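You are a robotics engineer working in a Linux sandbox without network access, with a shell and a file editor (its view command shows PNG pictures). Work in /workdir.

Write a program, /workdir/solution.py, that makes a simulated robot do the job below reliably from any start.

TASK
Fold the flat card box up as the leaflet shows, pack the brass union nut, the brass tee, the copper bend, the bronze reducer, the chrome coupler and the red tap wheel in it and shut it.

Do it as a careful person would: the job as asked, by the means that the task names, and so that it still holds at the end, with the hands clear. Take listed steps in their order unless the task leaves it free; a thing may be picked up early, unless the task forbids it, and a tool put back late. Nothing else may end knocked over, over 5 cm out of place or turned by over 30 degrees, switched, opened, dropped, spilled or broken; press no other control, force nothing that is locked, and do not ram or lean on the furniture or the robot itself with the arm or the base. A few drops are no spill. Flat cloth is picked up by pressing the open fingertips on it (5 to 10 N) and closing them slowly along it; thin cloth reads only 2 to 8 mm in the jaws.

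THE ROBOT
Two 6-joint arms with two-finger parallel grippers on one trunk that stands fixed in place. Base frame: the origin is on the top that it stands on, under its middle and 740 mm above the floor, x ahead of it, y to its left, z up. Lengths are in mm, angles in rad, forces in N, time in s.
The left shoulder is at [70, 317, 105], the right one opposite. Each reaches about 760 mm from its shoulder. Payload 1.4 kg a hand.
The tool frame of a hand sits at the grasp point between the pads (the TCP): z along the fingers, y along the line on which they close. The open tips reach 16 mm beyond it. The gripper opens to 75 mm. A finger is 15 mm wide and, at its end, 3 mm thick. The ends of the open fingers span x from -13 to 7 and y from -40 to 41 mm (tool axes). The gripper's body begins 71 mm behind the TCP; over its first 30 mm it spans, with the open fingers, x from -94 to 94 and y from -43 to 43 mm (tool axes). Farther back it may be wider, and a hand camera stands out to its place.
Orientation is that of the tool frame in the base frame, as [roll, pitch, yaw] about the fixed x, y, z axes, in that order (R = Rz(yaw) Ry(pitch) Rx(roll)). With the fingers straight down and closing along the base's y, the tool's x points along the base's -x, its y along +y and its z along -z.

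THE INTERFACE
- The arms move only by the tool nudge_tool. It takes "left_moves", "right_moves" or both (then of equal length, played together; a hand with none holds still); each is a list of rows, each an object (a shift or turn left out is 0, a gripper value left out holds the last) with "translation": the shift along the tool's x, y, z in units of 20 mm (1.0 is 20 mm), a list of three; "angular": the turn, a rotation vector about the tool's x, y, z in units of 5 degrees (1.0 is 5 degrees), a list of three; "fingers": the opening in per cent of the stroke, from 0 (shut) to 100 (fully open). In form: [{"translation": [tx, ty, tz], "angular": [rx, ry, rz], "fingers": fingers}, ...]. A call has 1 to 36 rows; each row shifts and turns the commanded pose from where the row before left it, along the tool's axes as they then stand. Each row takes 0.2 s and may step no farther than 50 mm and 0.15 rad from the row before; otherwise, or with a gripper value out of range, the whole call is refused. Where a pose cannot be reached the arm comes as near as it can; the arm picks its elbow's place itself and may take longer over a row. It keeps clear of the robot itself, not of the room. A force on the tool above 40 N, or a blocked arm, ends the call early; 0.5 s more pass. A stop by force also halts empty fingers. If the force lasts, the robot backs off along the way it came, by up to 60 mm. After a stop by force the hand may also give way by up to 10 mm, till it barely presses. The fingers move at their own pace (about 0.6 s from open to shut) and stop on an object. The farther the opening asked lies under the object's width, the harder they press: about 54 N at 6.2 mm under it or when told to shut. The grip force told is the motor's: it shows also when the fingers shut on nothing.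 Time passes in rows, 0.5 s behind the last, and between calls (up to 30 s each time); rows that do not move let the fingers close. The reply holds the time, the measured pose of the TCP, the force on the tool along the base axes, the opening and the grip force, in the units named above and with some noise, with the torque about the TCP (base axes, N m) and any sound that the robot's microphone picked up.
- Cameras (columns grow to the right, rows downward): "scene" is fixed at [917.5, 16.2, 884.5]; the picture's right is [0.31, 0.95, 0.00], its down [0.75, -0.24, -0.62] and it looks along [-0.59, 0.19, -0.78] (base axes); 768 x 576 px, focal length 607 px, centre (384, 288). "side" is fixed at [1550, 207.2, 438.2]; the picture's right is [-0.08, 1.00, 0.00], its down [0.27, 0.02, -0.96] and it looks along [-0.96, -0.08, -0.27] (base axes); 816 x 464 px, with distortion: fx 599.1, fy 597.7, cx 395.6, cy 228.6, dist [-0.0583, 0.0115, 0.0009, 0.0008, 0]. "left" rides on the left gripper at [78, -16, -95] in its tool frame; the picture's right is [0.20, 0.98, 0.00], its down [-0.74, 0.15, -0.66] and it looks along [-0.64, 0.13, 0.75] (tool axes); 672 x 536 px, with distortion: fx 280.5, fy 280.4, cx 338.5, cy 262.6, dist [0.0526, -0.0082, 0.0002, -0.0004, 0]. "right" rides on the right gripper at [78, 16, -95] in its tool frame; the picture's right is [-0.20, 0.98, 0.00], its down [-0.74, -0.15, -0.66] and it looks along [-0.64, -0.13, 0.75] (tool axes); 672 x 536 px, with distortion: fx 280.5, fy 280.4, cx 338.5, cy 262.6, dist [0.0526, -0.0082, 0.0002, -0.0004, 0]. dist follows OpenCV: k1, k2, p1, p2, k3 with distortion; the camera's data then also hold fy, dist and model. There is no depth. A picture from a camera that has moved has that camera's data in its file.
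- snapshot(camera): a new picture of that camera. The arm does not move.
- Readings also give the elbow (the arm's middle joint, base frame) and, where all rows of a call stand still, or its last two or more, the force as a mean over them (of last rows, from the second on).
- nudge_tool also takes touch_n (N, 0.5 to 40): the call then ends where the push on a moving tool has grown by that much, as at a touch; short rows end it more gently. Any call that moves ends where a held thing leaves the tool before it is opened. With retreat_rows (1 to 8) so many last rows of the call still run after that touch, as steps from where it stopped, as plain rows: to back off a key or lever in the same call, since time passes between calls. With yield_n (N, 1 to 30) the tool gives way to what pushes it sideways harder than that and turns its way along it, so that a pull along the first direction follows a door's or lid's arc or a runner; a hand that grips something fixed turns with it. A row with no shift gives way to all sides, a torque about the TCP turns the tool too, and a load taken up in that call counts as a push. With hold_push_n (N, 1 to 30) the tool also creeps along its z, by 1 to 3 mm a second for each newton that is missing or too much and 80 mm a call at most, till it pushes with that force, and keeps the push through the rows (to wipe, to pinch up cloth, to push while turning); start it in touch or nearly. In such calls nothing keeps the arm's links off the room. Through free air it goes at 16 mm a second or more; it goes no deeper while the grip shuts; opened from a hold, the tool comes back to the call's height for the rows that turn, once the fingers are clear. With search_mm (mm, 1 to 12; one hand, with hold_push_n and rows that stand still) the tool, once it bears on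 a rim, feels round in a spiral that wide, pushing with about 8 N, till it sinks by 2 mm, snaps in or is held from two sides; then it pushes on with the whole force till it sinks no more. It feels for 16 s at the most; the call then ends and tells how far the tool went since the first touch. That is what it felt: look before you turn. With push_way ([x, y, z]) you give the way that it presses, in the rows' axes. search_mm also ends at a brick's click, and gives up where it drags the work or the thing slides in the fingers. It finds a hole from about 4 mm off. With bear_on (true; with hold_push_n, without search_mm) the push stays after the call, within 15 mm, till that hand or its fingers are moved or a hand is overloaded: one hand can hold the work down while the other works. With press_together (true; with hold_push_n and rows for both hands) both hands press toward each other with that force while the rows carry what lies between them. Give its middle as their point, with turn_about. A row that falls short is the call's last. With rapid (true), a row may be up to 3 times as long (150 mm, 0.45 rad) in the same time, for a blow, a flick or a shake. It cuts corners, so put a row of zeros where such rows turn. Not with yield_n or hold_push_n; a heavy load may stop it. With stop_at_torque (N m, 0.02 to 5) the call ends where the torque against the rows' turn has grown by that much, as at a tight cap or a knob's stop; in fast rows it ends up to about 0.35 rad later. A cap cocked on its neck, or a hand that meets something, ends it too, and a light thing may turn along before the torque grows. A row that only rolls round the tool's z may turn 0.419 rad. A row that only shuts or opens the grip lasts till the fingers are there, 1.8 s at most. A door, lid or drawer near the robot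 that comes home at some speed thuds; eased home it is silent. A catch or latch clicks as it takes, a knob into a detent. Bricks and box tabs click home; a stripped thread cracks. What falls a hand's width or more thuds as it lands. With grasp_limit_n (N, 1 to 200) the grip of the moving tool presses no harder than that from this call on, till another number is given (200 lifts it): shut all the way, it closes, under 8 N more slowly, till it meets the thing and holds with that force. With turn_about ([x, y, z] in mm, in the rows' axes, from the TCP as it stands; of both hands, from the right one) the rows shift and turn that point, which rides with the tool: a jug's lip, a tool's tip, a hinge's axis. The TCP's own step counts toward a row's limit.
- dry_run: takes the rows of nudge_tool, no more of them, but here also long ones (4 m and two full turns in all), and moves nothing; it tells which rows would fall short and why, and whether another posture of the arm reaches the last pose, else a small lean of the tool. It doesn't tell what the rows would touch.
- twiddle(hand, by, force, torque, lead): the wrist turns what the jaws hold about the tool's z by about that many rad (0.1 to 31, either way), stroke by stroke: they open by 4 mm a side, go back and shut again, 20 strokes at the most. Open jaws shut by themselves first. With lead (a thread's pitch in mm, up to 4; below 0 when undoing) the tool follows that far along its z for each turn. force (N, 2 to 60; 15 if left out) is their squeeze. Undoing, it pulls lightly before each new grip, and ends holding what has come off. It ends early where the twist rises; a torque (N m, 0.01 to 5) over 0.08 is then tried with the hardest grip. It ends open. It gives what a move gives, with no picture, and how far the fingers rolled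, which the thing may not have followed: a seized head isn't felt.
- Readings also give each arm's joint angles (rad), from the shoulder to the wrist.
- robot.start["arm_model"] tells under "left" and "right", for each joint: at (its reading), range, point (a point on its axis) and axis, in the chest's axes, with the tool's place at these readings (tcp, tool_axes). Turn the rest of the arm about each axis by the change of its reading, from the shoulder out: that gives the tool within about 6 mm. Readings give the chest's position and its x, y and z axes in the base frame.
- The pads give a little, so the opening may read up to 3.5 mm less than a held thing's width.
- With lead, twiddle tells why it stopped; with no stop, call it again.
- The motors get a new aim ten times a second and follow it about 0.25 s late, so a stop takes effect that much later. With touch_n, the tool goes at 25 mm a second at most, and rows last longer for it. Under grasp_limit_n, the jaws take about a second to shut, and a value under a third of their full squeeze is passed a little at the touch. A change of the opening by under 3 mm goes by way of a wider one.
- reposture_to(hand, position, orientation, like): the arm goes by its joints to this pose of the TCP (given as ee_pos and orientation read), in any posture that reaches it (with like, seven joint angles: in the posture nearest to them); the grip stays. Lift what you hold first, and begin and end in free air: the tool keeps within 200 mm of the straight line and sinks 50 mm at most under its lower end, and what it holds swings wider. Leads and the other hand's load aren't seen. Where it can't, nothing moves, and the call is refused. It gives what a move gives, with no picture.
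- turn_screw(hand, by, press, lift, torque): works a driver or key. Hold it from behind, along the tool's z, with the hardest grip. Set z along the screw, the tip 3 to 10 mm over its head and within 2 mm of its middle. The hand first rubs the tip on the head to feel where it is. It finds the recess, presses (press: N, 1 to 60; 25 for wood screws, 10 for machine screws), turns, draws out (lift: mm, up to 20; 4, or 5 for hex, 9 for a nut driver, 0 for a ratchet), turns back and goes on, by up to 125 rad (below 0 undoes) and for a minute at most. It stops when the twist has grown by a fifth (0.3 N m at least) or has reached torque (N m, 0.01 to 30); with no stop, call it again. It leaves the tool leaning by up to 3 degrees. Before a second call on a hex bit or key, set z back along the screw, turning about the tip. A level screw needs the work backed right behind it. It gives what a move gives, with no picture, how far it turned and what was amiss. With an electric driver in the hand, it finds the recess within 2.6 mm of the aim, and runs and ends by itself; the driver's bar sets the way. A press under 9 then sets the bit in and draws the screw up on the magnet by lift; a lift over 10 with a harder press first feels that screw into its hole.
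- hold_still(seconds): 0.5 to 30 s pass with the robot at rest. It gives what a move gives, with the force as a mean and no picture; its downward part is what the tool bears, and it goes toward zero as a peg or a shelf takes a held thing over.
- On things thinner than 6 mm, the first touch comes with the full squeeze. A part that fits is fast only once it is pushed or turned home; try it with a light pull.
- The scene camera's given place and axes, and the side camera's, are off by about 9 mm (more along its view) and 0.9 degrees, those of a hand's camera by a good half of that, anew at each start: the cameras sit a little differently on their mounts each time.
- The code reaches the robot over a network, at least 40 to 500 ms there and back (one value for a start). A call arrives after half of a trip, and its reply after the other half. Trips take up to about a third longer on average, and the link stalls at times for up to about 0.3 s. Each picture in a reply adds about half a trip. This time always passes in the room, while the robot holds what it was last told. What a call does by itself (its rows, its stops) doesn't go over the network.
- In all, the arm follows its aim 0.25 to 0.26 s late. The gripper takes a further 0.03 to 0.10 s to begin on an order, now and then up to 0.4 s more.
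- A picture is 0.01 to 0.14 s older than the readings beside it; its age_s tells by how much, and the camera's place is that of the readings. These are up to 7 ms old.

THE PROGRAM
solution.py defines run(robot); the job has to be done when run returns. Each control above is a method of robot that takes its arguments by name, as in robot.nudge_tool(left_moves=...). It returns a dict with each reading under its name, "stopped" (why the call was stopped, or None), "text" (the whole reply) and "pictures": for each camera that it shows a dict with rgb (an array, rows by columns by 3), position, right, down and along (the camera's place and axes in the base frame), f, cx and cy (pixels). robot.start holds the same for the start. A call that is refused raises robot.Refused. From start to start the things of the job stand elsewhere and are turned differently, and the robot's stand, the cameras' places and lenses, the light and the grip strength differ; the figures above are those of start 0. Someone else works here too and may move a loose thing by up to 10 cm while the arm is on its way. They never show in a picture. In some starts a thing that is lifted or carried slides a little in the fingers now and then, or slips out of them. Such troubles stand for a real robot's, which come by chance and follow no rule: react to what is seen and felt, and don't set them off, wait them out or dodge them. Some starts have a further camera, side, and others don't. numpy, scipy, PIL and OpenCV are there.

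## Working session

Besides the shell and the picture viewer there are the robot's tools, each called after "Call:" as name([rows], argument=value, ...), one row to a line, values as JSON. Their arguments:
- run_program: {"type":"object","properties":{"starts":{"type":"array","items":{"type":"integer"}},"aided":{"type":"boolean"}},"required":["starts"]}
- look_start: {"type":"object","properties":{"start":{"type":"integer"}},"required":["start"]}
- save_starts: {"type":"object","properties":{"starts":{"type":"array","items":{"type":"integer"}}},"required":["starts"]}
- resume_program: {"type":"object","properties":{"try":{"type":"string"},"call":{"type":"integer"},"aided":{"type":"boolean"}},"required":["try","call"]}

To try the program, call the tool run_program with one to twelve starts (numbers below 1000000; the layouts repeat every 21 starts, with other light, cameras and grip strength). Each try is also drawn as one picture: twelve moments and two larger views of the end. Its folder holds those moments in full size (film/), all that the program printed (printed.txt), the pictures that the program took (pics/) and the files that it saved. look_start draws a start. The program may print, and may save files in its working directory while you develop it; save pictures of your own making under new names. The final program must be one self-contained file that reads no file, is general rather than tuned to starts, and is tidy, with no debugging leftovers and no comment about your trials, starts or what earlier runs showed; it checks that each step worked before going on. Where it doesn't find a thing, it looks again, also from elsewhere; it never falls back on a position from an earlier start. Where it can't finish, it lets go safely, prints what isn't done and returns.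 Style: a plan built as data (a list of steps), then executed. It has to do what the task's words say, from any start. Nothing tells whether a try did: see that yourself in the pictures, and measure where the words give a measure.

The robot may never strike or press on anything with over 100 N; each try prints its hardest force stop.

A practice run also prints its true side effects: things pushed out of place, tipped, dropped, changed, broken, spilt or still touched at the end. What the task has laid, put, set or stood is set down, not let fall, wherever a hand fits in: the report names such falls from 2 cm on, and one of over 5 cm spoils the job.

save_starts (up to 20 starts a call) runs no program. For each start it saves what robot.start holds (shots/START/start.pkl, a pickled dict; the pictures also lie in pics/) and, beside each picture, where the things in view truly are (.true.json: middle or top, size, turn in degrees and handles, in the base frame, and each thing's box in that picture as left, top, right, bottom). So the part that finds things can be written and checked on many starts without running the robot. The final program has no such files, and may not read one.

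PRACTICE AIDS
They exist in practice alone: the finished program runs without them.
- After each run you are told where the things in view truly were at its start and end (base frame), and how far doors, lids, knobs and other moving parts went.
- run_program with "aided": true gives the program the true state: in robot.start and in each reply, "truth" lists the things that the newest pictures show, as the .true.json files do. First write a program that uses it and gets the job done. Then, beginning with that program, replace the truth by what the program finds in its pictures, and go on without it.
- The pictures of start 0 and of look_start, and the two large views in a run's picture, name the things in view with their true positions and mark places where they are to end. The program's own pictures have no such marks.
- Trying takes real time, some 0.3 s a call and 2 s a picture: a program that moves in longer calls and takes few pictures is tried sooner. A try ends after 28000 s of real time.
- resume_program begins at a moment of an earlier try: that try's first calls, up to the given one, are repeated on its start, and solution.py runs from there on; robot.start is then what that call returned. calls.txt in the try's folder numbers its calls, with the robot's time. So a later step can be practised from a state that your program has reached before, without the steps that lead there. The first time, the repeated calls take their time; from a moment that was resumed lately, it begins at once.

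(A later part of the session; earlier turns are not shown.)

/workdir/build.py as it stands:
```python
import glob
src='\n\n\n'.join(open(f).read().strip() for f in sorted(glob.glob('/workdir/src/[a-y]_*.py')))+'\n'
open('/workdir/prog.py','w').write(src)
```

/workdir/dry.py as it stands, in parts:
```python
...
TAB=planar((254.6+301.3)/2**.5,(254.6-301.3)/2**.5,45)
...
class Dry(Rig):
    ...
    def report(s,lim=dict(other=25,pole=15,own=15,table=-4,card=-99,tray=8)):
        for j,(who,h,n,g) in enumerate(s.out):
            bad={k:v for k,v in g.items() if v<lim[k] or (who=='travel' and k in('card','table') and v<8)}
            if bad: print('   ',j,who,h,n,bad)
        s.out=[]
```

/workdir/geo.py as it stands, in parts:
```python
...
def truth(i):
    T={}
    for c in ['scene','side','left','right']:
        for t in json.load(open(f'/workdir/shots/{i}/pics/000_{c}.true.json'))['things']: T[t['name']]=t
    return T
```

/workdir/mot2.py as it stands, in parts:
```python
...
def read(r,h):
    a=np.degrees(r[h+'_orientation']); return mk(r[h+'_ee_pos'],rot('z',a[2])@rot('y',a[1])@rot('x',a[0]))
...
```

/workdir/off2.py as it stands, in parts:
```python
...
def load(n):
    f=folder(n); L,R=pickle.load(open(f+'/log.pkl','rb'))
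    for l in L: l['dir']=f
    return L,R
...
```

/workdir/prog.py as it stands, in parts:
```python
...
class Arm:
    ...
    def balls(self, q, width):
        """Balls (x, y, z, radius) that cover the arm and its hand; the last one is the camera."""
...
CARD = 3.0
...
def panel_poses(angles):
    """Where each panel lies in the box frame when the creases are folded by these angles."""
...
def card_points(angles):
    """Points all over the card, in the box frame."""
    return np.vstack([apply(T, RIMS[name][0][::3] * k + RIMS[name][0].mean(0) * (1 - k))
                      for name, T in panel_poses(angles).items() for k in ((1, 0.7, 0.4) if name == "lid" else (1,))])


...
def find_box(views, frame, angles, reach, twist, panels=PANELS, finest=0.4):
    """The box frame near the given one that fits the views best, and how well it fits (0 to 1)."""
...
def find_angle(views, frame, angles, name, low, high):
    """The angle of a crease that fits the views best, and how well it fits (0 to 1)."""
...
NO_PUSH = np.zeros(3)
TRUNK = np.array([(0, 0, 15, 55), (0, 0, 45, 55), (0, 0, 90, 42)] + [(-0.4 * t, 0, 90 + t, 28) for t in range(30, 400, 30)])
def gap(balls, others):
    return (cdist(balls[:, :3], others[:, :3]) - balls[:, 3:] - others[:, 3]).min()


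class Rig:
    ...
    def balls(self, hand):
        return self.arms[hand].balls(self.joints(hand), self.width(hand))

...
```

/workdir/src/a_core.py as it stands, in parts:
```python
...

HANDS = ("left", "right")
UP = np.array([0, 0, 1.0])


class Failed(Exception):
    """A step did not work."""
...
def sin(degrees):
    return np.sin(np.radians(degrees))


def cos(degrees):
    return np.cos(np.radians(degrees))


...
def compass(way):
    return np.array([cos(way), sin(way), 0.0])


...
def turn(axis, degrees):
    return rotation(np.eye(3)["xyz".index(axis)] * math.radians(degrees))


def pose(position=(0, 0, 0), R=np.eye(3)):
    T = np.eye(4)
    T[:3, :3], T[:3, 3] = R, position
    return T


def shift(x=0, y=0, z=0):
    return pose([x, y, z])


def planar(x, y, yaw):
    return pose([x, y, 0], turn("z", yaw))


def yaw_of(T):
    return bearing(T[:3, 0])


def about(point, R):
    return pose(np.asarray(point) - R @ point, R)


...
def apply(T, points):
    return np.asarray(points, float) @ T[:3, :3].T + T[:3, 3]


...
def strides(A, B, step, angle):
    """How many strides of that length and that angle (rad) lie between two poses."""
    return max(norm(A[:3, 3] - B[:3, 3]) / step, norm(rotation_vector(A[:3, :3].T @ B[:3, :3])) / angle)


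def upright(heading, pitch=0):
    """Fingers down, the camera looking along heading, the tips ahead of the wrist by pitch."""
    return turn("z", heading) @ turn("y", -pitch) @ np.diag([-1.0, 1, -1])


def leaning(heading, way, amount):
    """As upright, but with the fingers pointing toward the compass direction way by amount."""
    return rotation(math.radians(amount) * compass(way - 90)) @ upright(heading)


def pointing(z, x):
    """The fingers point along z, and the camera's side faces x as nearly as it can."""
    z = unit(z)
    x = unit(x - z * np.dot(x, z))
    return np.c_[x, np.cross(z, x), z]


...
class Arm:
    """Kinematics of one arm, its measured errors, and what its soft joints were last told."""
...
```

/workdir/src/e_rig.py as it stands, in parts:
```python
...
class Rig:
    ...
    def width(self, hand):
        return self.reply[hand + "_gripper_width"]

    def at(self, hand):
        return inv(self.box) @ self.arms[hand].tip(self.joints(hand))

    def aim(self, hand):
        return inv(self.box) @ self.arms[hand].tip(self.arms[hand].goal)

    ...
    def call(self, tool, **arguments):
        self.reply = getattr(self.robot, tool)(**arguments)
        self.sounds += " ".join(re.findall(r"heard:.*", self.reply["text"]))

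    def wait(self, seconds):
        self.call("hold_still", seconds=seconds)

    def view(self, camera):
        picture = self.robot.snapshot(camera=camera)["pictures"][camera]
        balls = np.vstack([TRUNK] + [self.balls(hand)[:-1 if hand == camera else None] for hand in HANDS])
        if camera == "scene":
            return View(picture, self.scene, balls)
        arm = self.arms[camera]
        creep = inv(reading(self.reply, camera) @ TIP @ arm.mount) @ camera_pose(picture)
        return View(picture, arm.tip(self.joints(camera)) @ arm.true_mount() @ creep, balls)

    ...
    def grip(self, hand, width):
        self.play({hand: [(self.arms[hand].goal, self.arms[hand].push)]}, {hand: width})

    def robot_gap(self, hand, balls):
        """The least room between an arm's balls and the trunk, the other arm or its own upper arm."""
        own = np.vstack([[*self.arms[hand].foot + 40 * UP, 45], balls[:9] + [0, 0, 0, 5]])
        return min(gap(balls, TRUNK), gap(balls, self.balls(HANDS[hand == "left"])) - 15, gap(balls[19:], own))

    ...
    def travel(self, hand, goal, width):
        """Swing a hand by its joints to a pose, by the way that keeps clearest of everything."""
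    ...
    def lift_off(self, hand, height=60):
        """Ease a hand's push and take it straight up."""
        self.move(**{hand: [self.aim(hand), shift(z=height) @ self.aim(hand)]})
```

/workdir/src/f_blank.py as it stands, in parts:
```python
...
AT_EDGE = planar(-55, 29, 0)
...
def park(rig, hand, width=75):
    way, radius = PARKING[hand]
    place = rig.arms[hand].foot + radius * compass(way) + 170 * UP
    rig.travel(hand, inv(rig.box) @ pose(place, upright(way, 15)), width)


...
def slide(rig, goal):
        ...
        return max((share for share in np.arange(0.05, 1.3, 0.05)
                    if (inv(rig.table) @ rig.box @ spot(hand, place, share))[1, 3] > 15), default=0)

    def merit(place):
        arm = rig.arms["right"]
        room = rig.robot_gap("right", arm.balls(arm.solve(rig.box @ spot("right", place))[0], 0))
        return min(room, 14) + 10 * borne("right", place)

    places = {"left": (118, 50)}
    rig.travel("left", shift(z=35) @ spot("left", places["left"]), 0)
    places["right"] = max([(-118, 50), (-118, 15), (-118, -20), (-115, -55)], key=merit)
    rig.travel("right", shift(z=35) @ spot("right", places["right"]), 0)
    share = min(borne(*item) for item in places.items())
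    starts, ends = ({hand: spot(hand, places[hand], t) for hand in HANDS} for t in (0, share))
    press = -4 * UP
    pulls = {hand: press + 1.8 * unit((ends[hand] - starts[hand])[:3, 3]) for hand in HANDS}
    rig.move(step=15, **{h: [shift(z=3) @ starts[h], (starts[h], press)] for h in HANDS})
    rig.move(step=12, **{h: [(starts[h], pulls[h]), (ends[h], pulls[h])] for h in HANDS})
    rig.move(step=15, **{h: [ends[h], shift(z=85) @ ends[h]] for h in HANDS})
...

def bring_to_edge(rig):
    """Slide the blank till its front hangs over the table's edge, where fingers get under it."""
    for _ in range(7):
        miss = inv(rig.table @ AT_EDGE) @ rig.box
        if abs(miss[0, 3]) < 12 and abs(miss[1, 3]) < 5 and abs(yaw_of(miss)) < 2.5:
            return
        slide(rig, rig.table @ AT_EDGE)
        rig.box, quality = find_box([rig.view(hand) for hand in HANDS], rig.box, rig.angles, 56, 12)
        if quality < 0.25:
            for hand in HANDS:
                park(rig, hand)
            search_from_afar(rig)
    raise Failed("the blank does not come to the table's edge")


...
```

```bash
cd /workdir; cat > src/g_look.py <<'E'
# ---------------------------------------------------------------- keeping track of the box

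WALLS = ("floor", "left side", "right side", "front wall", "wall top", "inner wall")
LOOKOUTS = {
    "left flank": ("right", pose([-150, 0, 95], upright(0, 15))),
    "left corner": ("right", pose([-160, -90, 85], upright(25, 15))),
    "right flank": ("left", pose([140, 45, 100], upright(-100, 10))),
    "right corner": ("left", pose([170, 110, 110], upright(-130, 15))),
    "behind": ("left", pose([60, 280, 190], upright(-70, 30))),
}


def firm_panels(angles):
    """The panels whose places are sure: those that still lie flat, and the walls once they are locked."""
    locked = angles.get("inner wall", 0) > 80
    return [name for name, T in panel_poses(angles).items() if np.allclose(T, np.eye(4)) or locked and name in WALLS]


def locate(rig, views):
    """Correct the box frame by these views; a box that no hand holds is searched for farther off too."""
    firm = firm_panels(rig.angles)
    frame, quality = find_box(views, rig.box, rig.angles, 6, 2, firm)
    if quality < 0.35 and not rig.holder:
        moved, better = find_box(views, rig.box, rig.angles, 112, 20, firm)
        if better > quality + 0.08:
            frame, quality = moved, better
    if quality > 0.15:
        rig.box = frame
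    return quality > 0.15


def look_from(rig, place):
    """A view by a camera where it is, or from a lookout."""
    if place in LOOKOUTS:
        place, goal = LOOKOUTS[place]
        rig.travel(place, goal, rig.width(place))
    return rig.view(place)


def creases_stand(rig, places, creases):
    """Whether each crease, given as (least, usual, most) angle, shows within its bounds."""
    rig.angles.update({name: usual for name, (_, usual, _) in creases.items()})
    views = []
    for place in places:
        views.append(look_from(rig, place))
        locate(rig, views)
        good = True
        for name, (least, _, most) in creases.items():
            angle, quality = find_angle(views, rig.box, rig.angles, name, 0, 130)
            if quality > 0.2:
                rig.angles[name] = angle
            good &= quality > 0.2 and least <= angle <= most
        if good:
            return True
    return False
E
cat > src/h_walls.py <<'E'
# ---------------------------------------------------------------- folding the walls

SIGN = {"left": -1, "right": 1}
FRONT_HINGE = np.array([0, -69.2, CARD / 2])


def rays(way, angle):
    """For a panel that lay flat toward way and is raised by angle: the way out along it, and its inner normal."""
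    return cos(angle) * compass(way) + sin(angle) * UP, cos(angle) * UP - sin(angle) * compass(way)


def let_go_of_card(rig):
    if rig.holder:
        hand, rig.holder = rig.holder, None
        rig.lift_off(hand, 70)


def hold_down(rig, hand, place, R, force):
    """Press shut fingers on the card at the table's edge, so that the other hand can work on it."""
    spot = pose([*place, CARD], R)
    if rig.holder == hand:
        way = [rig.aim(hand), shift(z=12) @ rig.aim(hand), shift(z=12) @ spot]
    else:
        if rig.holder:
            other = rig.holder
            let_go_of_card(rig)
            rig.travel(other, LOOKOUTS[OTHER[other] + " flank"][1], 0)
        rig.travel(hand, shift(z=65) @ spot, 0)
        if not locate(rig, [rig.view(h) for h in HANDS]) or not at_edge(rig, 2.5):
            bring_to_edge(rig)
            rig.travel(hand, shift(z=65) @ spot, 0)
        way = [shift(z=3) @ spot]
    rig.move(**{hand: way + [(spot, -force * UP)]})
    rig.holder = hand


def raise_side(rig, side):
    """Get a finger under the overhanging end of a side and fold it well past upright, since it springs back."""
    s, hand, way, opening = SIGN[side], OTHER[side], 90 - 90 * SIGN[side], 38

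    def stage(angle):
        slant = np.clip(angle, 45, 85)
        (out, normal), (shaft, across) = rays(way, angle), rays(way, slant)
        tip = np.array([s * 96.5, np.interp(angle, [20, 90], [-58, -45]), CARD / 2])
        tip += 45 * out - 22 * shaft if angle <= 45 else np.interp(angle, [45, 90, 135], [23, 27, 32]) * out
        tip -= np.interp(angle, [90, 135], [1.5, 3]) * normal
        push = normal * np.interp(angle, [0, 5, 10, 20, 45, 80, 95, 135], [0, 2, 3.5, 4, 4, 5, 6.5, 7.5])
        push -= out * np.interp(angle, [0, 5, 10, 20, 30, 45, 90, 135], [0, 3, 5, 4, 2.5, 0, 0, -3])
        R = leaning(-90, way + 180, 90 - slant) @ turn("y", -22 if s > 0 else -5)
        return pose(tip + across * opening / 2, R), push

    hold_down(rig, side, (-15 * s, 10), leaning(-80, 0, 33) if s > 0 else leaning(-90, -140, 33), 24)
    first = max(rig.angles.get(side + " side", 0) - 15, 0)
    start = stage(first)[0]
    rig.travel(hand, shift(50 * s, -5, 60) @ start, opening)
    rig.move(step=15, **{hand: [shift(x=30 * s) @ start, start]})
    rig.move(step=7, **{hand: [stage(a) for a in (3, 5, 8, *range(10, 45, 5), *range(45, 136, 10)) if a > first]})
    rig.wait(3)
    rig.move(step=12, **{hand: [stage(a)[0] for a in (115, 95, 80)] + [stage(80)[0] @ shift(z=-45)]})


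def fold_ear(rig, side, end):
    """Sweep an ear of a raised side inward with shut fingers; end is -1 at the front and 1 at the back."""
    s, hand = SIGN[side], OTHER[side]

    def stage(angle, height=None):
        R = leaning(90 * end, 90 + 90 * s, np.interp(angle, [30, 90], [18, 8]))
        radius, stand_off, low = 34, 7, 16
        force = np.interp(angle, [-20, 0, 20, 90, 150, 170], [0, 2, 1.5, 1, 1.5, 2.5])
        if s > 0 and end > 0:
            R = leaning(np.interp(angle, [60, 135], [175, 225]), np.interp(angle, [20, 110], [180, 270]),
                        np.interp(angle, [20, 100], [35, 15]))
            radius, stand_off = 36, np.interp(angle, [20, 70], [13, 7])
        elif s > 0:
            R = leaning(-90, 180, np.interp(angle, [40, 110], [30, 0])) @ turn("y", -20)
            radius, stand_off = np.interp(angle, [40, 110], [44, 38]), np.interp(angle, [40, 90, 130], [7, 13, 9])
            low, force = np.interp(angle, [40, 90], [16, 22]), force + np.interp(angle, [-20, 0], [0, 0.5])
        out, normal = np.array([[-sin(angle), cos(angle), 0], [-cos(angle), -sin(angle), 0]]) * [s, end, 1]
        hinge = np.array([s * np.interp(angle, [0, 90, 150], [96, 99, 102]), 65.8 * end, height or low])
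        return pose(hinge + radius * out - stand_off * normal, R), force * normal

    if rig.holder != side or rig.aim(side)[1, 3] > 12 or abs(rig.aim(side)[0, 3] + 15) < 8:
        hold_down(rig, side, *(((-45, 0), leaning(-80, 0, 30)) if s > 0 else ((10, 10), leaning(-90, -140, 30))), 19)
    first = max(rig.angles.get(f"{side} {'back' if end > 0 else 'front'} ear", 0) - 40, -40)
    rig.travel(hand, stage(first, 75)[0], 0)
    rig.move(step=25, **{hand: stage(first)[0]})
    rig.move(step=8, **{hand: [stage(a) for a in range(-20, 151 + 20 * end, 10) if a > first]})
    rig.wait(2)
    back = [stage(135), stage(110), stage(100, 70)] if end > 0 else [stage(105), stage(95, 70)]
    rig.move(step=15, **{hand: [T for T, _ in back]})


def straighten_side(rig, side):
    """Push a side back up that has leant outward while its ears were folded."""
    s, hand = SIGN[side], OTHER[side]
    R = leaning(-90, 180, 6) @ turn("y", -20) if s > 0 else leaning(-90, 0, 8)
    rig.travel(hand, pose([135 * s, 0, 70], R), 0)
    rig.move(step=20, **{hand: [pose([x * s, 0, z], R) for x, z in ((135, 25), (105, 25), (135, 70))]})


def raise_front(rig):
    """Get shut fingers under the overhanging front panels and swing them up about the floor's crease."""
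    def stage(angle):
        (out, normal), (shaft, across) = rays(-90, angle), rays(-90, np.interp(angle, [40, 90], [40, 80]))
        tip = FRONT_HINGE + [-10, 0, 0] + (93 * out - 22 * shaft if angle <= 40 else 71 * out) - 1.5 * normal - 4 * across
        push = normal * np.interp(angle, [0, 5, 15, 25, 90], [0, 2, 3.5, 2.5, 3.5])
        push -= out * np.interp(angle, [0, 5, 15, 30, 40], [0, 2, 3, 1, 0])
        return pose(tip, pointing([np.interp(angle, [40, 90], [0.55, 0.15]), 0, 0] - shaft, across)), push

    hold_down(rig, "left", (5, 22), leaning(-150, -90, 38), 24)
    start = stage(0)[0]
    rig.travel("right", pose([-170, -120, 110], leaning(-60, 30, 20)), 0)
    rig.travel("right", shift(0, -45, 40) @ start, 0)
    rig.move(step=18, right=[shift(y=-40) @ start, start])
    rig.move(step=9, right=[stage(a) for a in (3, 5, 8, *range(10, 40, 5), *range(40, 91, 10))])
    rig.wait(1)
    rig.move(step=20, right=[stage(70)[0], shift(0, -45, 10) @ stage(45)[0]])


def hold_back_wall(rig):
    if rig.holder != "left" or rig.aim("left")[1, 3] < 80:
        hold_down(rig, "left", (0, 95), leaning(-100, -90, 30), 20)


def crease_wall_top(rig):
    """Slip the jaws over the raised panels down to the wall's top crease, and roll them to break it."""
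    def stage(wall, slant, force=0, back=None):
        (out, normal), (shaft, across) = rays(-90, wall), rays(-90, slant)
        tip = FRONT_HINGE + [-30, 0, 0] + 43 * out + (1.5 * normal - 3 * across if back is None else back * shaft)
        return pose(tip, leaning(0, 90, 90 - slant) @ turn("y", -np.interp(slant, [45, 100], [25, 0]))), -force * normal

    hold_back_wall(rig)
    wall = rig.angles["front wall"]
    slant = wall + rig.angles.get("wall top", 0)
    rig.travel("right", shift(z=-12) @ stage(wall, slant, back=80)[0], 50)
    rig.move(step=15, right=[stage(wall, slant, back=70), stage(wall, slant, back=0)])
    rig.grip("right", 6)
    for stages in ([(45, 65, 4), (35, 85, 6)], [(28, 110, 6), (26, 130, 6)]):
        rig.move(step=6, angle=0.06, right=[stage(*s) for s in stages])
        rig.wait(1.5)
    rig.move(step=10, right=[stage(35, 115, 2), stage(45, 105)])
    rig.move(step=15, grip={"right": 42}, right=stage(45, 105, back=60))


def lock_front(rig):
    """Roll the inner wall over the ears with one finger, pinch it to the front wall and press its tabs home."""
    opening = 44

    def stage(slant, wall, force=0, inward=0):
        out, normal = rays(-90, slant)
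        R = leaning(0, 90, np.interp(slant, [185, 225], [15, 0]))
        hinge = FRONT_HINGE + [-10, 0, 0] + 45.1 * rays(-90, wall)[0] + 6.7 * rays(-90, min(slant, 180))[0]
        tip = hinge + 35 * out - 1.5 * normal - R[:, 1] * (np.interp(slant, [150, 200], [3.5, 0]) + opening / 2)
        return pose(tip, R), force * normal + [0, inward, 0]

    def astride(y, z, force=0, x=-10):
        return pose([x, y, z], upright(0)), -force * UP

    hold_back_wall(rig)
    rig.sounds = ""
    start = stage(95, 42)[0]
    rig.travel("right", shift(0, -25, 50) @ start, opening)
    rig.move(right=shift(y=-25) @ start)
    rig.move(step=6, right=[stage(*s) for s in ((95, 42), (115, 58, 1.4), (138, 70, 2.2), (156, 75, 3, -0.7),
                                                (170, 76, 4.5, -1.2), (180, 78, 6, -1.5))])
    rig.move(step=6, right=[stage(190, 82, 10), stage(205, 85, 12, 1.5)])
    rig.move(step=6, grip={"right": 34}, right=astride(-54, 12, 8))
    for _ in range(3):
        rig.move(step=4, grip={"right": 9}, right=astride(-64, 12, 2))
        rig.wait(0.5)
        rig.move(step=3, grip={"right": 24}, right=astride(-59, 6, 8))
        rig.wait(0.5)
        if rig.at("right")[2, 3] < 12:
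            break
    rig.move(step=1.5, grip={"right": 8}, right=astride(-65, 6, 3))
    rig.wait(0.5)
    rig.grip("right", 22)
    rig.move(step=15, right=astride(-63, 60))
    rig.grip("right", 0)
    for x in (-10, -55, 40):
        rig.move(right=astride(-65, 58, x=x))
        rig.move(step=5, right=[astride(-65, 50, x=x), astride(-65, 48, 20, x)])
        rig.wait(0.5)
        rig.move(right=[astride(-65, 48, x=x), astride(-65, 62, x=x)])
        if rig.sounds.count("click") >= 2:
            break
E
cat > src/i_lid.py <<'E'
# ---------------------------------------------------------------- creasing the lid

PINCH = pose([-20, -65.8, 12], upright(0))
FOR_LIFTING, FOR_CREASING, FOR_PACKING = planar(-45, 82, 0), planar(-10, 60, -32), planar(-20, 114, -32)


def pinch_box(rig):
    """Take the locked front wall in the right hand."""
    if rig.holder == "right":
        return
    if rig.holder:
        let_go_of_card(rig)
        rig.travel("left", pose([150, 170, 120], leaning(-60, -110, 35)), 70)
    rig.travel("right", shift(z=55) @ PINCH, 36)
    locate(rig, [rig.view(hand) for hand in HANDS])
    rig.move(step=15, right=[shift(z=55) @ PINCH, PINCH])
    rig.grip("right", 4)
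    if not 6.5 < rig.width("right") < 12:
        raise Failed("the front wall is not between the jaws")
    rig.holder = "right"


def place_box(rig, place):
    """Slide the box by its front wall to a place in the table frame."""
    pinch_box(rig)
    move = inv(rig.box) @ rig.table @ place
    if strides(np.eye(4), move, 12, 0.07) < 1:
        return
    before = rig.at("right")
    rig.move(step=14, angle=0.08, right=[(move @ PINCH, -UP), (move @ PINCH, -5 * UP)])
    moved = rig.at("right") @ inv(before)
    rig.box = rig.box @ planar(*moved[:2, 3], yaw_of(moved))
    locate(rig, [rig.view(hand) for hand in HANDS])


def edgewise(point, way, flip):
    """The pose in which the jaws pinch the flat blank at that point, the fingers pointing toward way."""
    return pose([*point, CARD / 2], pointing(compass(way), flip * compass(way - 90)))


def lift_lid(rig):
    """Tip the box so that a finger gets under the right wing, then swing the lid up by it."""
    opening = 70

    def folded(angle):
        return panel_poses({"back wall": angle})["right wing"]

    def tipped(angle):
        return about([0, -70.7, 0], turn("x", angle))

    R = (folded(55) @ edgewise((110, 202), -110, 1))[:3, :3]

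    def stage(angle, force=0, tip=0):
        wing = tipped(tip) @ folded(angle)
        inward = R[:, 2] if angle < 55 else -wing[:3, 1]
        return pose(apply(wing, [112, 229, 0]) + 27 * inward + folded(55)[:3, 2] * opening / 2, R), force * wing[:3, 2]

    place_box(rig, FOR_LIFTING)
    start = stage(0, tip=15)[0]
    rig.move(step=10, angle=0.06, right=tipped(15) @ PINCH)
    rig.box, level = rig.box @ tipped(15), rig.box
    rig.travel("left", inv(tipped(15)) @ shift(0, 30, 20) @ start @ shift(z=-30), opening)
    rig.box = level
    rig.move(step=15, left=shift(0, 8, -6) @ start)
    rig.move(step=8, angle=0.06, right=[tipped(7.5) @ PINCH, (PINCH, -6 * UP)], left=[stage(14, 2, 7.5), stage(28, 2.3)])
    rig.move(step=15, left=[stage(angle, 2.3) for angle in (40, 55, 70, 82, 94)])
    rig.wait(1.5)
    rig.move(step=15, left=[stage(80, 1), stage(65), folded(50) @ edgewise((110, 202), -110, 1)])
    rig.move(left=rig.aim("left") @ shift(z=-45))


def roll_tab(rig, name, grasp, lead, lowered, top, rest):
    """Pinch a wing or the flap of the raised lid and roll it over; the lid is led down to make room."""
    raised = rig.angles["back wall"]

    def stage(angle, wall=None):
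        wall = np.interp(angle, [lead, 100], [raised, lowered]) if wall is None else wall
        return panel_poses({"back wall": wall, name: angle})[name] @ grasp

    first = max(lead, rig.angles.get(name, 0))
    rig.travel("left", stage(first, raised) @ shift(z=-48), 62)
    rig.move(step=15, left=stage(first, raised))
    rig.grip("left", 0)
    if rig.width("left") < 0.8:
        raise Failed(f"the {name} is not between the jaws")
    rig.move(angle=0.11, left=[stage(angle) for angle in np.linspace(first, top, 10)])
    rig.wait(2.5)
    rig.move(angle=0.14, left=[stage(angle) for angle in np.linspace(top, rest, 5)])
    rig.grip("left", 26)
    rig.move(left=stage(rest) @ shift(z=-52))


def crease_wing(rig, side):
    s = SIGN[side]
    place_box(rig, FOR_LIFTING if s > 0 else FOR_CREASING)
    roll_tab(rig, side + " wing", edgewise((108 * s, 205), -90 - 40 * s, s), 10 if s > 0 else 18, 32, 140, 80)


def crease_flap(rig):
    place_box(rig, FOR_CREASING)
    roll_tab(rig, "flap", edgewise((45, 257), -68, 1), 15, 12, 110, 60)


def press_wing(rig, side):
    """Stand one finger on the lid and draw the wing nearly flat with the other, so that it stays upright."""
    way = 90 - 90 * SIGN[side]

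    def astride(opening, height=4.2, force=0):
        inner_tip = np.array([42 * SIGN[side], 185, height])
        return pose(inner_tip + rays(way, 20)[0] * opening / 2, leaning(-90, way, 20)), -force * UP

    place_box(rig, FOR_CREASING)
    rig.travel("left", astride(75, 105)[0], 75)
    rig.move(step=15, left=[astride(75, 15), astride(75), astride(75, force=15)])
    rig.move(step=3.5, grip={"left": (75, 17)}, left=astride(17, force=17))
    rig.wait(1.5)
    rig.move(step=5, grip={"left": (17, 65)}, left=astride(65, force=10))
    rig.move(left=[astride(65), astride(65, 90)])
E
python3 - <<'E'
s=open('/workdir/src/a_core.py').read()
s=s.replace('HANDS = ("left", "right")\n','HANDS = ("left", "right")\nOTHER = {"left": "right", "right": "left"}\n')
open('/workdir/src/a_core.py','w').write(s)
s=open('/workdir/src/e_rig.py').read()
s=s.replace('HANDS[hand == "left"]','OTHER[hand]')
s=s.replace('''        self.reply = getattr(self.robot, tool)(**arguments)
        self.sounds += " ".join(re.findall(r"heard:.*", self.reply["text"]))
''','''        reply = getattr(self.robot, tool)(**arguments)
        self.sounds += " ".join(re.findall(r"heard:.*", reply["text"]))
        if tool != "snapshot":
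            self.reply = reply
        return reply
''').replace('self.robot.snapshot(camera=camera)["pictures"]','self.call("snapshot", camera=camera)["pictures"]')
open('/workdir/src/e_rig.py','w').write(s)
s=open('/workdir/src/f_blank.py').read()
s=s.replace('''def bring_to_edge(rig):''','''def at_edge(rig, slack=1.0):
    miss = inv(rig.table @ AT_EDGE) @ rig.box
    return abs(miss[0, 3]) < 12 * slack and abs(miss[1, 3]) < 5 * slack and abs(yaw_of(miss)) < 2.5 * slack


def bring_to_edge(rig):''').replace('''        miss = inv(rig.table @ AT_EDGE) @ rig.box
        if abs(miss[0, 3]) < 12 and abs(miss[1, 3]) < 5 and abs(yaw_of(miss)) < 2.5:
            return
''','''        if at_edge(rig):
            return
''').replace('''    places = {"left": (118, 50)}
''','''    flat = not rig.angles
    places = {"left": (118, 50) if flat else (70, 200)}
''').replace('''max([(-118, 50), (-118, 15), (-118, -20), (-115, -55)], key=merit)''','''max([(-118, 50), (-118, 15), (-118, -20), (-115, -55)], key=merit) if flat else (-30, 10)''')
open('/workdir/src/f_blank.py','w').write(s)
E
cat > src/y_plan.py <<'E'
# ---------------------------------------------------------------- the plan

Step = namedtuple("Step", "text action check")


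def doing(function, *arguments):
    return lambda rig: function(rig, *arguments)


def showing(places, creases):
    return doing(creases_stand, places, creases)


def side_steps(side):
    places = [side + " flank", side + " corner", "scene"]
    return [Step(f"raise the {side} side", doing(raise_side, side), showing(places, {side + " side": (62, 80, 110)}))]


def ear_steps(side):
    places = [side + " flank", side + " corner", "scene"]
    return [
        Step(f"fold in the {side} back ear", doing(fold_ear, side, 1),
             showing(places, {side + " side": (50, 68, 110), side + " back ear": (86, 98, 130)})),
        Step(f"fold in the {side} front ear", doing(fold_ear, side, -1),
             showing(places, {side + " side": (50, 68, 110), side + " front ear": (60, 80, 110)})),
        Step(f"set the {side} side upright", doing(straighten_side, side), showing(places, {side + " side": (70, 80, 110)})),
    ]


FRONT = ["right", "left corner", "left flank", "scene"]
LID = ["left", "behind", "scene"]
PLAN = [
    Step("find the box", find_blank, lambda rig: True),
    Step("slide it to the table's edge", bring_to_edge, at_edge),
    Step("measure the arms against it", measure_arms, lambda rig: True),
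    *side_steps("left"), *side_steps("right"), *ear_steps("right"), *ear_steps("left"),
    Step("raise the front wall", raise_front, showing(FRONT, {"front wall": (33, 48, 75)})),
    Step("fold the wall's top over", crease_wall_top, showing(FRONT, {"front wall": (20, 42, 75), "wall top": (38, 52, 90)})),
    Step("lock the inner wall", lock_front, showing(FRONT, {"inner wall": (85, 97, 110), "wall top": (70, 85, 100), "front wall": (80, 89, 100)})),
    Step("raise the back wall and the lid", lift_lid, showing(LID, {"back wall": (24, 38, 70)})),
    Step("fold in the right wing", doing(crease_wing, "right"), showing(LID, {"back wall": (18, 36, 70), "right wing": (60, 78, 130)})),
    Step("fold in the left wing", doing(crease_wing, "left"), showing(LID, {"back wall": (18, 34, 70), "left wing": (60, 78, 130)})),
    Step("fold in the flap", crease_flap, showing(LID, {"back wall": (0, 25, 70), "flap": (44, 58, 85)})),
    Step("set the right wing upright", doing(press_wing, "right"), showing(LID, {"back wall": (0, 8, 70), "right wing": (86, 93, 130)})),
    Step("set the left wing upright", doing(press_wing, "left"), showing(LID, {"back wall": (0, 5, 70), "left wing": (86, 93, 130)})),
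]
E
python3 build.py
cat > t3.py <<'E'
from dry import *
prog.locate=lambda rig,views:True
def cs(rig,places,creases):
    rig.angles.update({n:u for n,(_,u,_) in creases.items()})
    for p in places: prog.look_from(rig,p)
    return True
prog.creases_stand=cs
exec(open('src/y_plan.py').read(),prog.__dict__)
g=Dry(0); g.box=TAB@AT_EDGE; g.sounds=''
for h in HANDS: park(g,h)
g.out=[]
_w=Dry.width
Dry.width=lambda s,h: 8.7 if s.w[h]==4 else 2 if s.w[h]==0 else s.w[h]
_s=Arm.solve; worst=[0]
def solve(s,T):
    q,e=_s(s,T)
    if sys._getframe(1).f_code.co_name=='move': worst[0]=max(worst[0],e)
    return q,e
Arm.solve=solve
import sys
for st in prog.PLAN[3:]:
    t=g.rows; worst[0]=0; st.action(g); t1=g.rows; st.check(g); print(st.text,'t %.0f + %.0f'%((t1-t)*.2,(g.rows-t1)*.2),'miss %.1f'%worst[0]); g.report()
E
python3 t3.py
```

```text
raise the left side t 24 + 5 miss 0.2
    4 move r 32 {'other': 23}
raise the right side t 29 + 3 miss 0.2
    5 move l 7 {'tray': -1}
    6 move l 32 {'other': 6, 'tray': 0}
    7 move l 10 {'other': 8}
fold in the right back ear t 21 + 4 miss 5.0
    3 move l 34 {'other': 13}
    4 move l 10 {'other': 14}
fold in the right front ear t 14 + 3 miss 6.0
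set the right side upright t 4 + 3 miss 0.1
fold in the left back ear t 26 + 6 miss 0.2
    7 move r 9 {'other': 10}
    8 travel r 17 {'other': 7}
fold in the left front ear t 14 + 5 miss 0.2
set the left side upright t 6 + 5 miss 0.2
raise the front wall t 24 + 7 miss 0.2
    4 move r 25 {'other': 14}
    5 move r 9 {'other': 23}
    7 travel r 4 {'other': -13}
fold the wall's top over t 26 + 3 miss 0.1
    0 move l 26 {'other': -14}
    5 move r 14 {'other': -8}
    6 move r 7 {'other': 2}
    9 travel r 4 {'other': 24}
lock the inner wall t 45 + 4 miss 3.5
    21 travel r 4 {'other': 24}
raise the back wall and the lid t 30 + 3 miss 0.1
    0 move l 10 {'other': 9}
fold in the right wing t 20 + 2 miss 0.1
fold in the left wing t 28 + 2 miss 0.1
    1 travel l 42 {'own': 6}
fold in the flap t 18 + 3 miss 0.1
    3 move l 19 {'other': 21}
    4 move l 9 {'other': 21}
set the right wing upright t 14 + 2 miss 0.1
    1 move l 12 {'tray': -11}
    2 move l 9 {'tray': -11}
    3 move l 8 {'table': -7, 'tray': -11}
    4 move l 7 {'tray': -11}
set the left wing upright t 14 + 2 miss 0.5
    3 move l 8 {'table': -7, 'tray': -1}
```

```bash
cd /workdir; python3 - <<'E'
from dry import *
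import json
print(list(truth(0).keys())[:30])
out=[]
for i in range(20):
    T=truth(i); P=np.array([T[n]['centre'] for n in T if not n.startswith('flat card') and n.split()[-1] in('nut','tee','bend','reducer','coupler','wheel')])
    yaw=T['brass tee']['yaw']; c=apply(inv(TAB),P.mean(0)); F=planar(c[0],c[1],yaw-45); out.append(F)
    cs=apply(F,[[105,85,0],[105,-85,0],[-105,-85,0],[-105,85,0]])[:,:2]; k=np.argsort(cs[:,0])[:2]
    print(i,len(P),c[:2].round(),yaw-45,cs[k].round().tolist())
pickle.dump(out,open('v/trays.pkl','wb'))
E
```

```text
['flat card box', 'brass union nut', 'flat card box inside', 'brass tee', 'copper bend', 'bronze reducer', 'chrome coupler', 'red tap wheel', 'pink t-shirt', 'flat card box right lid wing', 'flat card box lid flap', 'flat card box lid', 'flat card box right back ear', 'flat card box inner wall', 'flat card box back wall', 'flat card box left front ear']
0 6 [385. 155.] -141.0 [[249.0, 155.0], [356.0, 22.0]]
1 6 [414. 151.] -158.0 [[285.0, 191.0], [349.0, 33.0]]
2 6 [267. 117.] -84.0 [[172.0, 212.0], [194.0, 3.0]]
3 6 [292. 175.] -89.0 [[205.0, 279.0], [209.0, 69.0]]
4 6 [340. 169.] -211.0 [[207.0, 150.0], [294.0, 296.0]]
5 6 [310. 142.] -59.0 [[183.0, 188.0], [291.0, 8.0]]
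6 6 [366. 164.] 112.0 [[248.0, 229.0], [326.0, 35.0]]
7 6 [300. 125.] -96.0 [[204.0, 29.0], [226.0, 238.0]]
8 6 [237. 138.] 101.0 [[133.0, 225.0], [174.0, 19.0]]
9 6 [282. 106.] -10.0 [[164.0, 41.0], [193.0, 208.0]]
10 6 [296. 186.] -170.0 [[178.0, 252.0], [208.0, 84.0]]
11 6 [391. 165.] -119.0 [[266.0, 114.0], [368.0, 298.0]]
12 6 [372. 160.] -65.0 [[251.0, 219.0], [339.0, 29.0]]
13 6 [199. 108.] -86.0 [[107.0, 207.0], [122.0, -2.0]]
14 6 [251. 118.] -82.0 [[153.0, 210.0], [182.0, 2.0]]
15 6 [364. 108.] -13.0 [[243.0, 49.0], [281.0, 215.0]]
16 6 [316. 157.] -42.0 [[181.0, 164.0], [295.0, 291.0]]
17 6 [227. 151.] 131.0 [[94.0, 174.0], [222.0, 286.0]]
18 6 [282. 141.] 75.0 [[173.0, 61.0], [227.0, 264.0]]
19 6 [378. 170.] 12.0 [[257.0, 231.0], [293.0, 65.0]]
```

```bash
cd /workdir; cat > src/l_shut.py <<'E'
# ---------------------------------------------------------------- shutting the box

def shut_lid(rig):
    """The left hand swings the lid over and presses it; the right steadies the front and tucks the flap in."""
    opening = 19
    R_left, R_right = leaning(0, -90, 30), leaning(0, 90, 45)
    lower_jaw, upper_jaw = rays(-90, 30)[0], rays(90, 45)[0]

    def lid(angle):
        return panel_poses({"back wall": min(angle, 90), "lid": max(angle - 90, 0)})["lid"]

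    def hooking(angle):
        R = leaning(0, -90, np.interp(angle, [0, 25], [52, 45]))
        tip = apply(lid(angle), [0, 243, 0]) + np.interp(angle, [0, 25], [0, 20]) * R[:, 2] + [0, 3, 0]
        return pose(tip, R), np.array([0, -0.5, 0.3])

    def pushing(angle, forward=0, force=None):
        T = lid(angle)
        contact = apply(T, [0, 212, 0]) if angle > 55 else apply(T, [0, 243, 0]) + 20 * R_left[:, 2] - 5 * lower_jaw
        force = force or np.interp(angle, [25, 90, 100], [0.5, 2, 2.8])
        return pose(contact - np.interp(angle, [140, 170], [3.5, -3.5]) * lower_jaw, R_left), force * T[:3, 2] - [0, forward, 0]

    def tucking(angle, flap, force=0):
        T = panel_poses({"back wall": 90, "lid": angle - 90, "flap": flap})["flap"]
        return pose(apply(T, [0, 270, 0]) - (opening / 2 + 3) * upper_jaw, R_right), force * T[:3, 2]

    place_box(rig, FOR_SHUTTING)
    release_box(rig)
    steadying = pose([0, -70.7, 40] + opening / 2 * upper_jaw, R_right)
    first = max(rig.angles["back wall"] - 8, 1)
    behind = shift(y=35) @ hooking(first)[0]
    rig.travel("left", shift(z=70) @ behind, 0)
    rig.move(left=behind)
    rig.travel("right", shift(0, -30, 20) @ steadying, opening)
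    rig.move(step=10, right=steadying)
    rig.move(step=12, left=[hooking(a) for a in (first, 8, 16, 25, 35) if a >= first] + [pushing(a) for a in (45, 55, 70, 80, 90)])
    rig.move(step=12, left=[pushing(a) for a in (100, 110, 120, 130, 135, 142)], right=(steadying, np.array([0, 1.5, 0])))
    over = tucking(142, 58)[0]
    rig.move(step=20, right=[shift(0, -42, 20) @ steadying, shift(0, -35, 12) @ over, shift(z=12) @ over])
    rig.move(step=6, left=[pushing(142), pushing(145, 1), pushing(149, 2)],
             right=[over, tucking(145, 75, 2.5), tucking(149, 92, 4.5)])
    rig.move(step=5, left=[pushing(154, 2.5), pushing(159, 2.5), pushing(162, 2.5, 3.5)],
             right=[tucking(154, 102, 5.5), tucking(159, 106, 6), tucking(162, 106, 6)])
    rig.move(step=3, left=pushing(171, 2.5, 5))
    rig.move(step=10, left=pushing(172, 1, 5), right=[steadying, shift(0, -30, 25) @ steadying])
    rig.move(step=3, left=pushing(180, 2, 9))
    rig.wait(4)
    rig.lift_off("left", 90)
E
python3 - <<'E'
s=open('/workdir/src/i_lid.py').read()
s=s.replace('''FOR_LIFTING, FOR_CREASING, FOR_PACKING = planar(-45, 82, 0), planar(-10, 60, -32), planar(-20, 114, -32)
''','''
# Places of the box in the table frame, where the arms have room for the work and the tray is not in the way.
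FOR_LIFTING = planar(-45, 82, 0)
FOR_CREASING = planar(-10, 60, -32)
FOR_PACKING = planar(-45, 82, 0)
FOR_SHUTTING = planar(-20, 114, -32)
''')
s=s.replace('''def place_box(rig, place):''','''def release_box(rig):
    rig.holder = None
    rig.move(grip={"right": 30}, right=rig.aim("right"))
    rig.lift_off("right")


def place_box(rig, place):''')
s=s.replace('''    place_box(rig, FOR_CREASING)
    rig.travel("left", astride(75, 105)[0], 75)
''','''    place_box(rig, FOR_PACKING)
    rig.travel("left", astride(75, 125)[0], 75)
    rig.move(step=14, angle=0.08, right=(about([0, 70.4, 0], turn("x", -25)) @ PINCH, -2 * UP))
''').replace('''    rig.move(left=[astride(65), astride(65, 90)])
''','''    rig.move(left=[astride(65), astride(65, 125)])
    rig.move(step=14, angle=0.08, right=(PINCH, -5 * UP))
''')
open('/workdir/src/i_lid.py','w').write(s)
E
python3 build.py
cat > s8.py <<'E'
"placement search"
import sys,itertools,copy
from dry import *
from multiprocessing import Pool
TR=pickle.load(open('v/trays.pkl','rb'))
def traygap(p,r,top):
    o=[]
    for F in TR:
        l=apply(inv(TAB@F),p); rim=norm(np.maximum(np.c_[abs(l[:,0])-105,abs(l[:,1])-85,l[:,2]-12],0),axis=1)
        it=norm(np.maximum(np.c_[abs(l[:,0])-88,abs(l[:,1])-58,l[:,2]-top],0),axis=1); o.append((np.minimum(rim,it)-r).min())
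    return min(o)
class D2(Dry):
    def width(s,h): return 8.7 if s.w[h]==4 else 2 if s.w[h]==0 else s.w[h]
    def travel(s,h,goal,w):
        q,e=s.arms[h].solve(s.box@goal); s.play({h:[(q,NO_PUSH)]},{h:w})
    def play(s,paths,widths):
        n=max(map(len,paths.values())); g=s.g
        for h,w in widths.items(): s.w[h]=np.resize(w,2)[1]
        if not s.on:
            for h,p in paths.items(): s.arms[h].goal,s.arms[h].push=p[-1]
            return
        for i in sorted({*range(0,n,3),n-1}):
            for h,p in paths.items(): s.arms[h].goal,s.arms[h].push=p[min(i,len(p)-1)]
            for h in paths:
                b=s.balls(h); o=s.balls(OTHER[h]); c,r=b[2:,:3],b[2:,3]
                for k,v in dict(other=gap(b,o),pole=gap(b,TRUNK),own=((cdist(c[17:],[s.arms[h].foot+40*UP,*b[:9,:3]])-40).min(1)-r[17:]).min(),tray=traygap(c[17:],r[17:],s.top)).items(): g[k]=min(g.get(k,99),v)
prog.locate=lambda rig,views:True
prog.place_box=lambda rig,p:None
_s=Arm.solve; W=[0]
def solve(s,T):
    q,e=_s(s,T)
    if sys._getframe(1).f_code.co_name=='move': W[0]=max(W[0],e)
    return q,e
Arm.solve=solve
A0={'left side':88,'right side':88,'front wall':89,'wall top':85,'inner wall':97,**{f'{a} {b} ear':95 for a in('left','right') for b in('front','back')}}
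def packing(g):
    for x in (-52,52):
        for y in (36,-17): g.travel('left',pose([x,y,60],upright(-90,15)),40); g.move(left=pose([x,y,5],upright(-90,15)))
JOBS={'lift':({}, {'right wing':0},lift_lid),'rw':({'back wall':38},{'back wall':32},lambda g:crease_wing(g,'right')),
 'lw':({'back wall':36,'right wing':80},{'back wall':32},lambda g:crease_wing(g,'left')),
 'flap':({'back wall':34,'right wing':80,'left wing':80},{'back wall':12},crease_flap),
 'press':({'back wall':25,'right wing':80,'left wing':80,'flap':58},{'back wall':0},lambda g:(press_wing(g,'right'),press_wing(g,'left'))),
 'shut':({'back wall':25,'right wing':90,'left wing':90,'flap':58},{'back wall':20},shut_lid)}
G0=D2(0)
def ev(a):
    job,P=a; g=copy.deepcopy(G0); g.box=TAB@planar(*P); g.on=False; g.g={}; g.top=12 if job=='shut' else 24
    g.angles={**A0,**JOBS[job][0]}; g.travel('right',PINCH,4); g.holder='right'; g.travel('left',pose([60,280,190],upright(-70,30)),75); g.on=True; W[0]=0
    JOBS[job][2](g); g.g['miss']=W[0]; g.g['card']=traygap(apply(g.box,card_points({**g.angles,**JOBS[job][1]})),0,g.top)
    return {k:round(v) for k,v in g.g.items()}
if __name__=='__main__':
    job=sys.argv[1]; Ps=list(itertools.product(*eval(sys.argv[2])))
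    with Pool(2) as p: R=p.map(ev,[(job,P) for P in Ps])
    sc=lambda r:min(r['other']+10,r['pole'],r['own'],r['tray']+5,r['card'],25-4*r['miss'])
    for r,P in sorted(zip(R,Ps),key=lambda x:-sc(x[0]))[:int(sys.argv[3])]: print(job,P,sc(r),r)
E
export OMP_NUM_THREADS=1; time python3 s8.py lift "[(-45,-60,-75),(70,82),(0,8)]" 6; python3 s8.py rw "[(-45,-60,-75),(70,82),(0,8)]" 6;  python3 s8.py lw "[(-10,-25,-40,-55),(30,45,60),(-22,-32,-42)]" 10; python3 s8.py flap "[(-10,-25,-40,-55),(30,45,60),(-22,-32,-42)]" 10
```

```text
lift (-45, 70, 0) 25 {'other': 34, 'pole': 99, 'own': 66, 'tray': 77, 'miss': 0, 'card': 31}
lift (-45, 70, 8) 25 {'other': 46, 'pole': 99, 'own': 35, 'tray': 99, 'miss': 0, 'card': 55}
lift (-45, 82, 0) 25 {'other': 31, 'pole': 99, 'own': 55, 'tray': 82, 'miss': 0, 'card': 37}
lift (-45, 82, 8) 25 {'other': 44, 'pole': 99, 'own': 26, 'tray': 99, 'miss': 0, 'card': 54}
lift (-60, 70, 0) 25 {'other': 35, 'pole': 99, 'own': 65, 'tray': 82, 'miss': 0, 'card': 44}
lift (-60, 70, 8) 25 {'other': 47, 'pole': 99, 'own': 27, 'tray': 99, 'miss': 0, 'card': 70}
rw (-45, 70, 0) 25 {'other': 97, 'pole': 99, 'own': 34, 'tray': 50, 'miss': 0, 'card': 41}
rw (-45, 70, 8) 25 {'other': 91, 'pole': 99, 'own': 26, 'tray': 71, 'miss': 0, 'card': 55}
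rw (-60, 70, 0) 25 {'other': 96, 'pole': 99, 'own': 32, 'tray': 54, 'miss': 0, 'card': 52}
rw (-75, 70, 0) 25 {'other': 95, 'pole': 99, 'own': 31, 'tray': 59, 'miss': 0, 'card': 64}
rw (-45, 82, 0) 24 {'other': 98, 'pole': 99, 'own': 24, 'tray': 54, 'miss': 0, 'card': 42}
rw (-60, 70, 8) 24 {'other': 91, 'pole': 91, 'own': 24, 'tray': 75, 'miss': 0, 'card': 70}
lw (-55, 30, -42) 25 {'other': 99, 'pole': 79, 'own': 43, 'tray': 89, 'miss': 0, 'card': 32}
lw (-55, 45, -42) 25 {'other': 99, 'pole': 73, 'own': 32, 'tray': 91, 'miss': 0, 'card': 31}
lw (-40, 30, -42) 21 {'other': 99, 'pole': 99, 'own': 38, 'tray': 84, 'miss': 0, 'card': 21}
lw (-55, 60, -42) 21 {'other': 99, 'pole': 73, 'own': 21, 'tray': 93, 'miss': 0, 'card': 30}
lw (-40, 45, -42) 20 {'other': 99, 'pole': 93, 'own': 27, 'tray': 86, 'miss': 0, 'card': 20}
lw (-40, 60, -42) 17 {'other': 99, 'pole': 89, 'own': 17, 'tray': 88, 'miss': 0, 'card': 19}
lw (-25, 30, -32) 12 {'other': 99, 'pole': 27, 'own': 37, 'tray': 90, 'miss': 0, 'card': 12}
lw (-40, 45, -32) 12 {'other': 99, 'pole': 12, 'own': 19, 'tray': 99, 'miss': 0, 'card': 22}
lw (-25, 30, -42) 11 {'other': 99, 'pole': 99, 'own': 35, 'tray': 78, 'miss': 0, 'card': 11}
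lw (-25, 45, -32) 11 {'other': 99, 'pole': 27, 'own': 21, 'tray': 93, 'miss': 0, 'card': 11}
flap (-55, 30, -22) 14 {'other': 37, 'pole': 99, 'own': 95, 'tray': 48, 'miss': 0, 'card': 14}
flap (-55, 45, -22) 12 {'other': 36, 'pole': 99, 'own': 84, 'tray': 54, 'miss': 0, 'card': 12}
flap (-55, 60, -22) 10 {'other': 34, 'pole': 99, 'own': 75, 'tray': 62, 'miss': 0, 'card': 10}
flap (-40, 45, -22) 9 {'other': 36, 'pole': 99, 'own': 86, 'tray': 47, 'miss': 0, 'card': 9}
flap (-40, 30, -22) 8 {'other': 37, 'pole': 99, 'own': 99, 'tray': 40, 'miss': 0, 'card': 8}
flap (-55, 30, -32) 8 {'other': 26, 'pole': 99, 'own': 99, 'tray': 33, 'miss': 0, 'card': 8}
flap (-40, 60, -22) 7 {'other': 34, 'pole': 99, 'own': 74, 'tray': 55, 'miss': 0, 'card': 7}
flap (-55, 45, -32) 7 {'other': 23, 'pole': 99, 'own': 88, 'tray': 33, 'miss': 0, 'card': 7}
flap (-55, 60, -32) 5 {'other': 19, 'pole': 99, 'own': 76, 'tray': 37, 'miss': 0, 'card': 5}
flap (-25, 30, -22) 3 {'other': 37, 'pole': 99, 'own': 96, 'tray': 36, 'miss': 0, 'card': 3}
real	0m1.557s
user	0m2.242s
sys	0m0.096s
```

```bash
cd /workdir; export OMP_NUM_THREADS=1; python3 s8.py press "[(-30,-45,-60,-80),(55,70,85),(-10,0,10)]" 8; python3 s8.py shut "[(-20,-35,-50,-70),(75,90,114),(-10,-20,-32,-42)]" 12
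```

```text
press (-80, 85, 10) -25 {'other': -35, 'pole': 2, 'own': 75, 'tray': 99, 'miss': 6, 'card': 90}
press (-80, 70, 10) -29 {'other': -39, 'pole': 15, 'own': 84, 'tray': 99, 'miss': 6, 'card': 92}
press (-60, 85, 10) -30 {'other': -40, 'pole': 14, 'own': 64, 'tray': 99, 'miss': 5, 'card': 70}
press (-80, 85, 0) -31 {'other': -41, 'pole': 7, 'own': 52, 'tray': 87, 'miss': 0, 'card': 77}
press (-80, 70, 0) -32 {'other': -42, 'pole': 16, 'own': 63, 'tray': 81, 'miss': 0, 'card': 77}
press (-80, 55, 0) -33 {'other': -43, 'pole': 26, 'own': 71, 'tray': 76, 'miss': 0, 'card': 78}
press (-80, 55, 10) -33 {'other': -43, 'pole': 23, 'own': 90, 'tray': 99, 'miss': 5, 'card': 93}
press (-45, 85, 10) -34 {'other': -44, 'pole': 24, 'own': 57, 'tray': 90, 'miss': 3, 'card': 56}
shut (-70, 75, -42) 23 {'other': 14, 'pole': 99, 'own': 45, 'tray': 40, 'miss': 0, 'card': 23}
shut (-70, 90, -42) 23 {'other': 14, 'pole': 99, 'own': 36, 'tray': 45, 'miss': 0, 'card': 23}
shut (-70, 114, -42) 19 {'other': 14, 'pole': 99, 'own': 23, 'tray': 47, 'miss': 0, 'card': 19}
shut (-50, 75, -42) 15 {'other': 14, 'pole': 99, 'own': 54, 'tray': 35, 'miss': 0, 'card': 15}
shut (-50, 90, -42) 14 {'other': 14, 'pole': 99, 'own': 46, 'tray': 40, 'miss': 0, 'card': 14}
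shut (-50, 75, -32) 13 {'other': 14, 'pole': 99, 'own': 13, 'tray': 52, 'miss': 0, 'card': 18}
shut (-50, 114, -42) 13 {'other': 14, 'pole': 99, 'own': 35, 'tray': 45, 'miss': 0, 'card': 13}
shut (-35, 75, -32) 10 {'other': 14, 'pole': 99, 'own': 21, 'tray': 48, 'miss': 0, 'card': 10}
shut (-35, 90, -32) 10 {'other': 14, 'pole': 99, 'own': 11, 'tray': 54, 'miss': 0, 'card': 10}
shut (-35, 75, -42) 8 {'other': 14, 'pole': 99, 'own': 58, 'tray': 31, 'miss': 0, 'card': 8}
shut (-35, 90, -42) 7 {'other': 14, 'pole': 99, 'own': 52, 'tray': 36, 'miss': 0, 'card': 7}
shut (-35, 114, -42) 6 {'other': 14, 'pole': 99, 'own': 43, 'tray': 42, 'miss': 0, 'card': 6}
```

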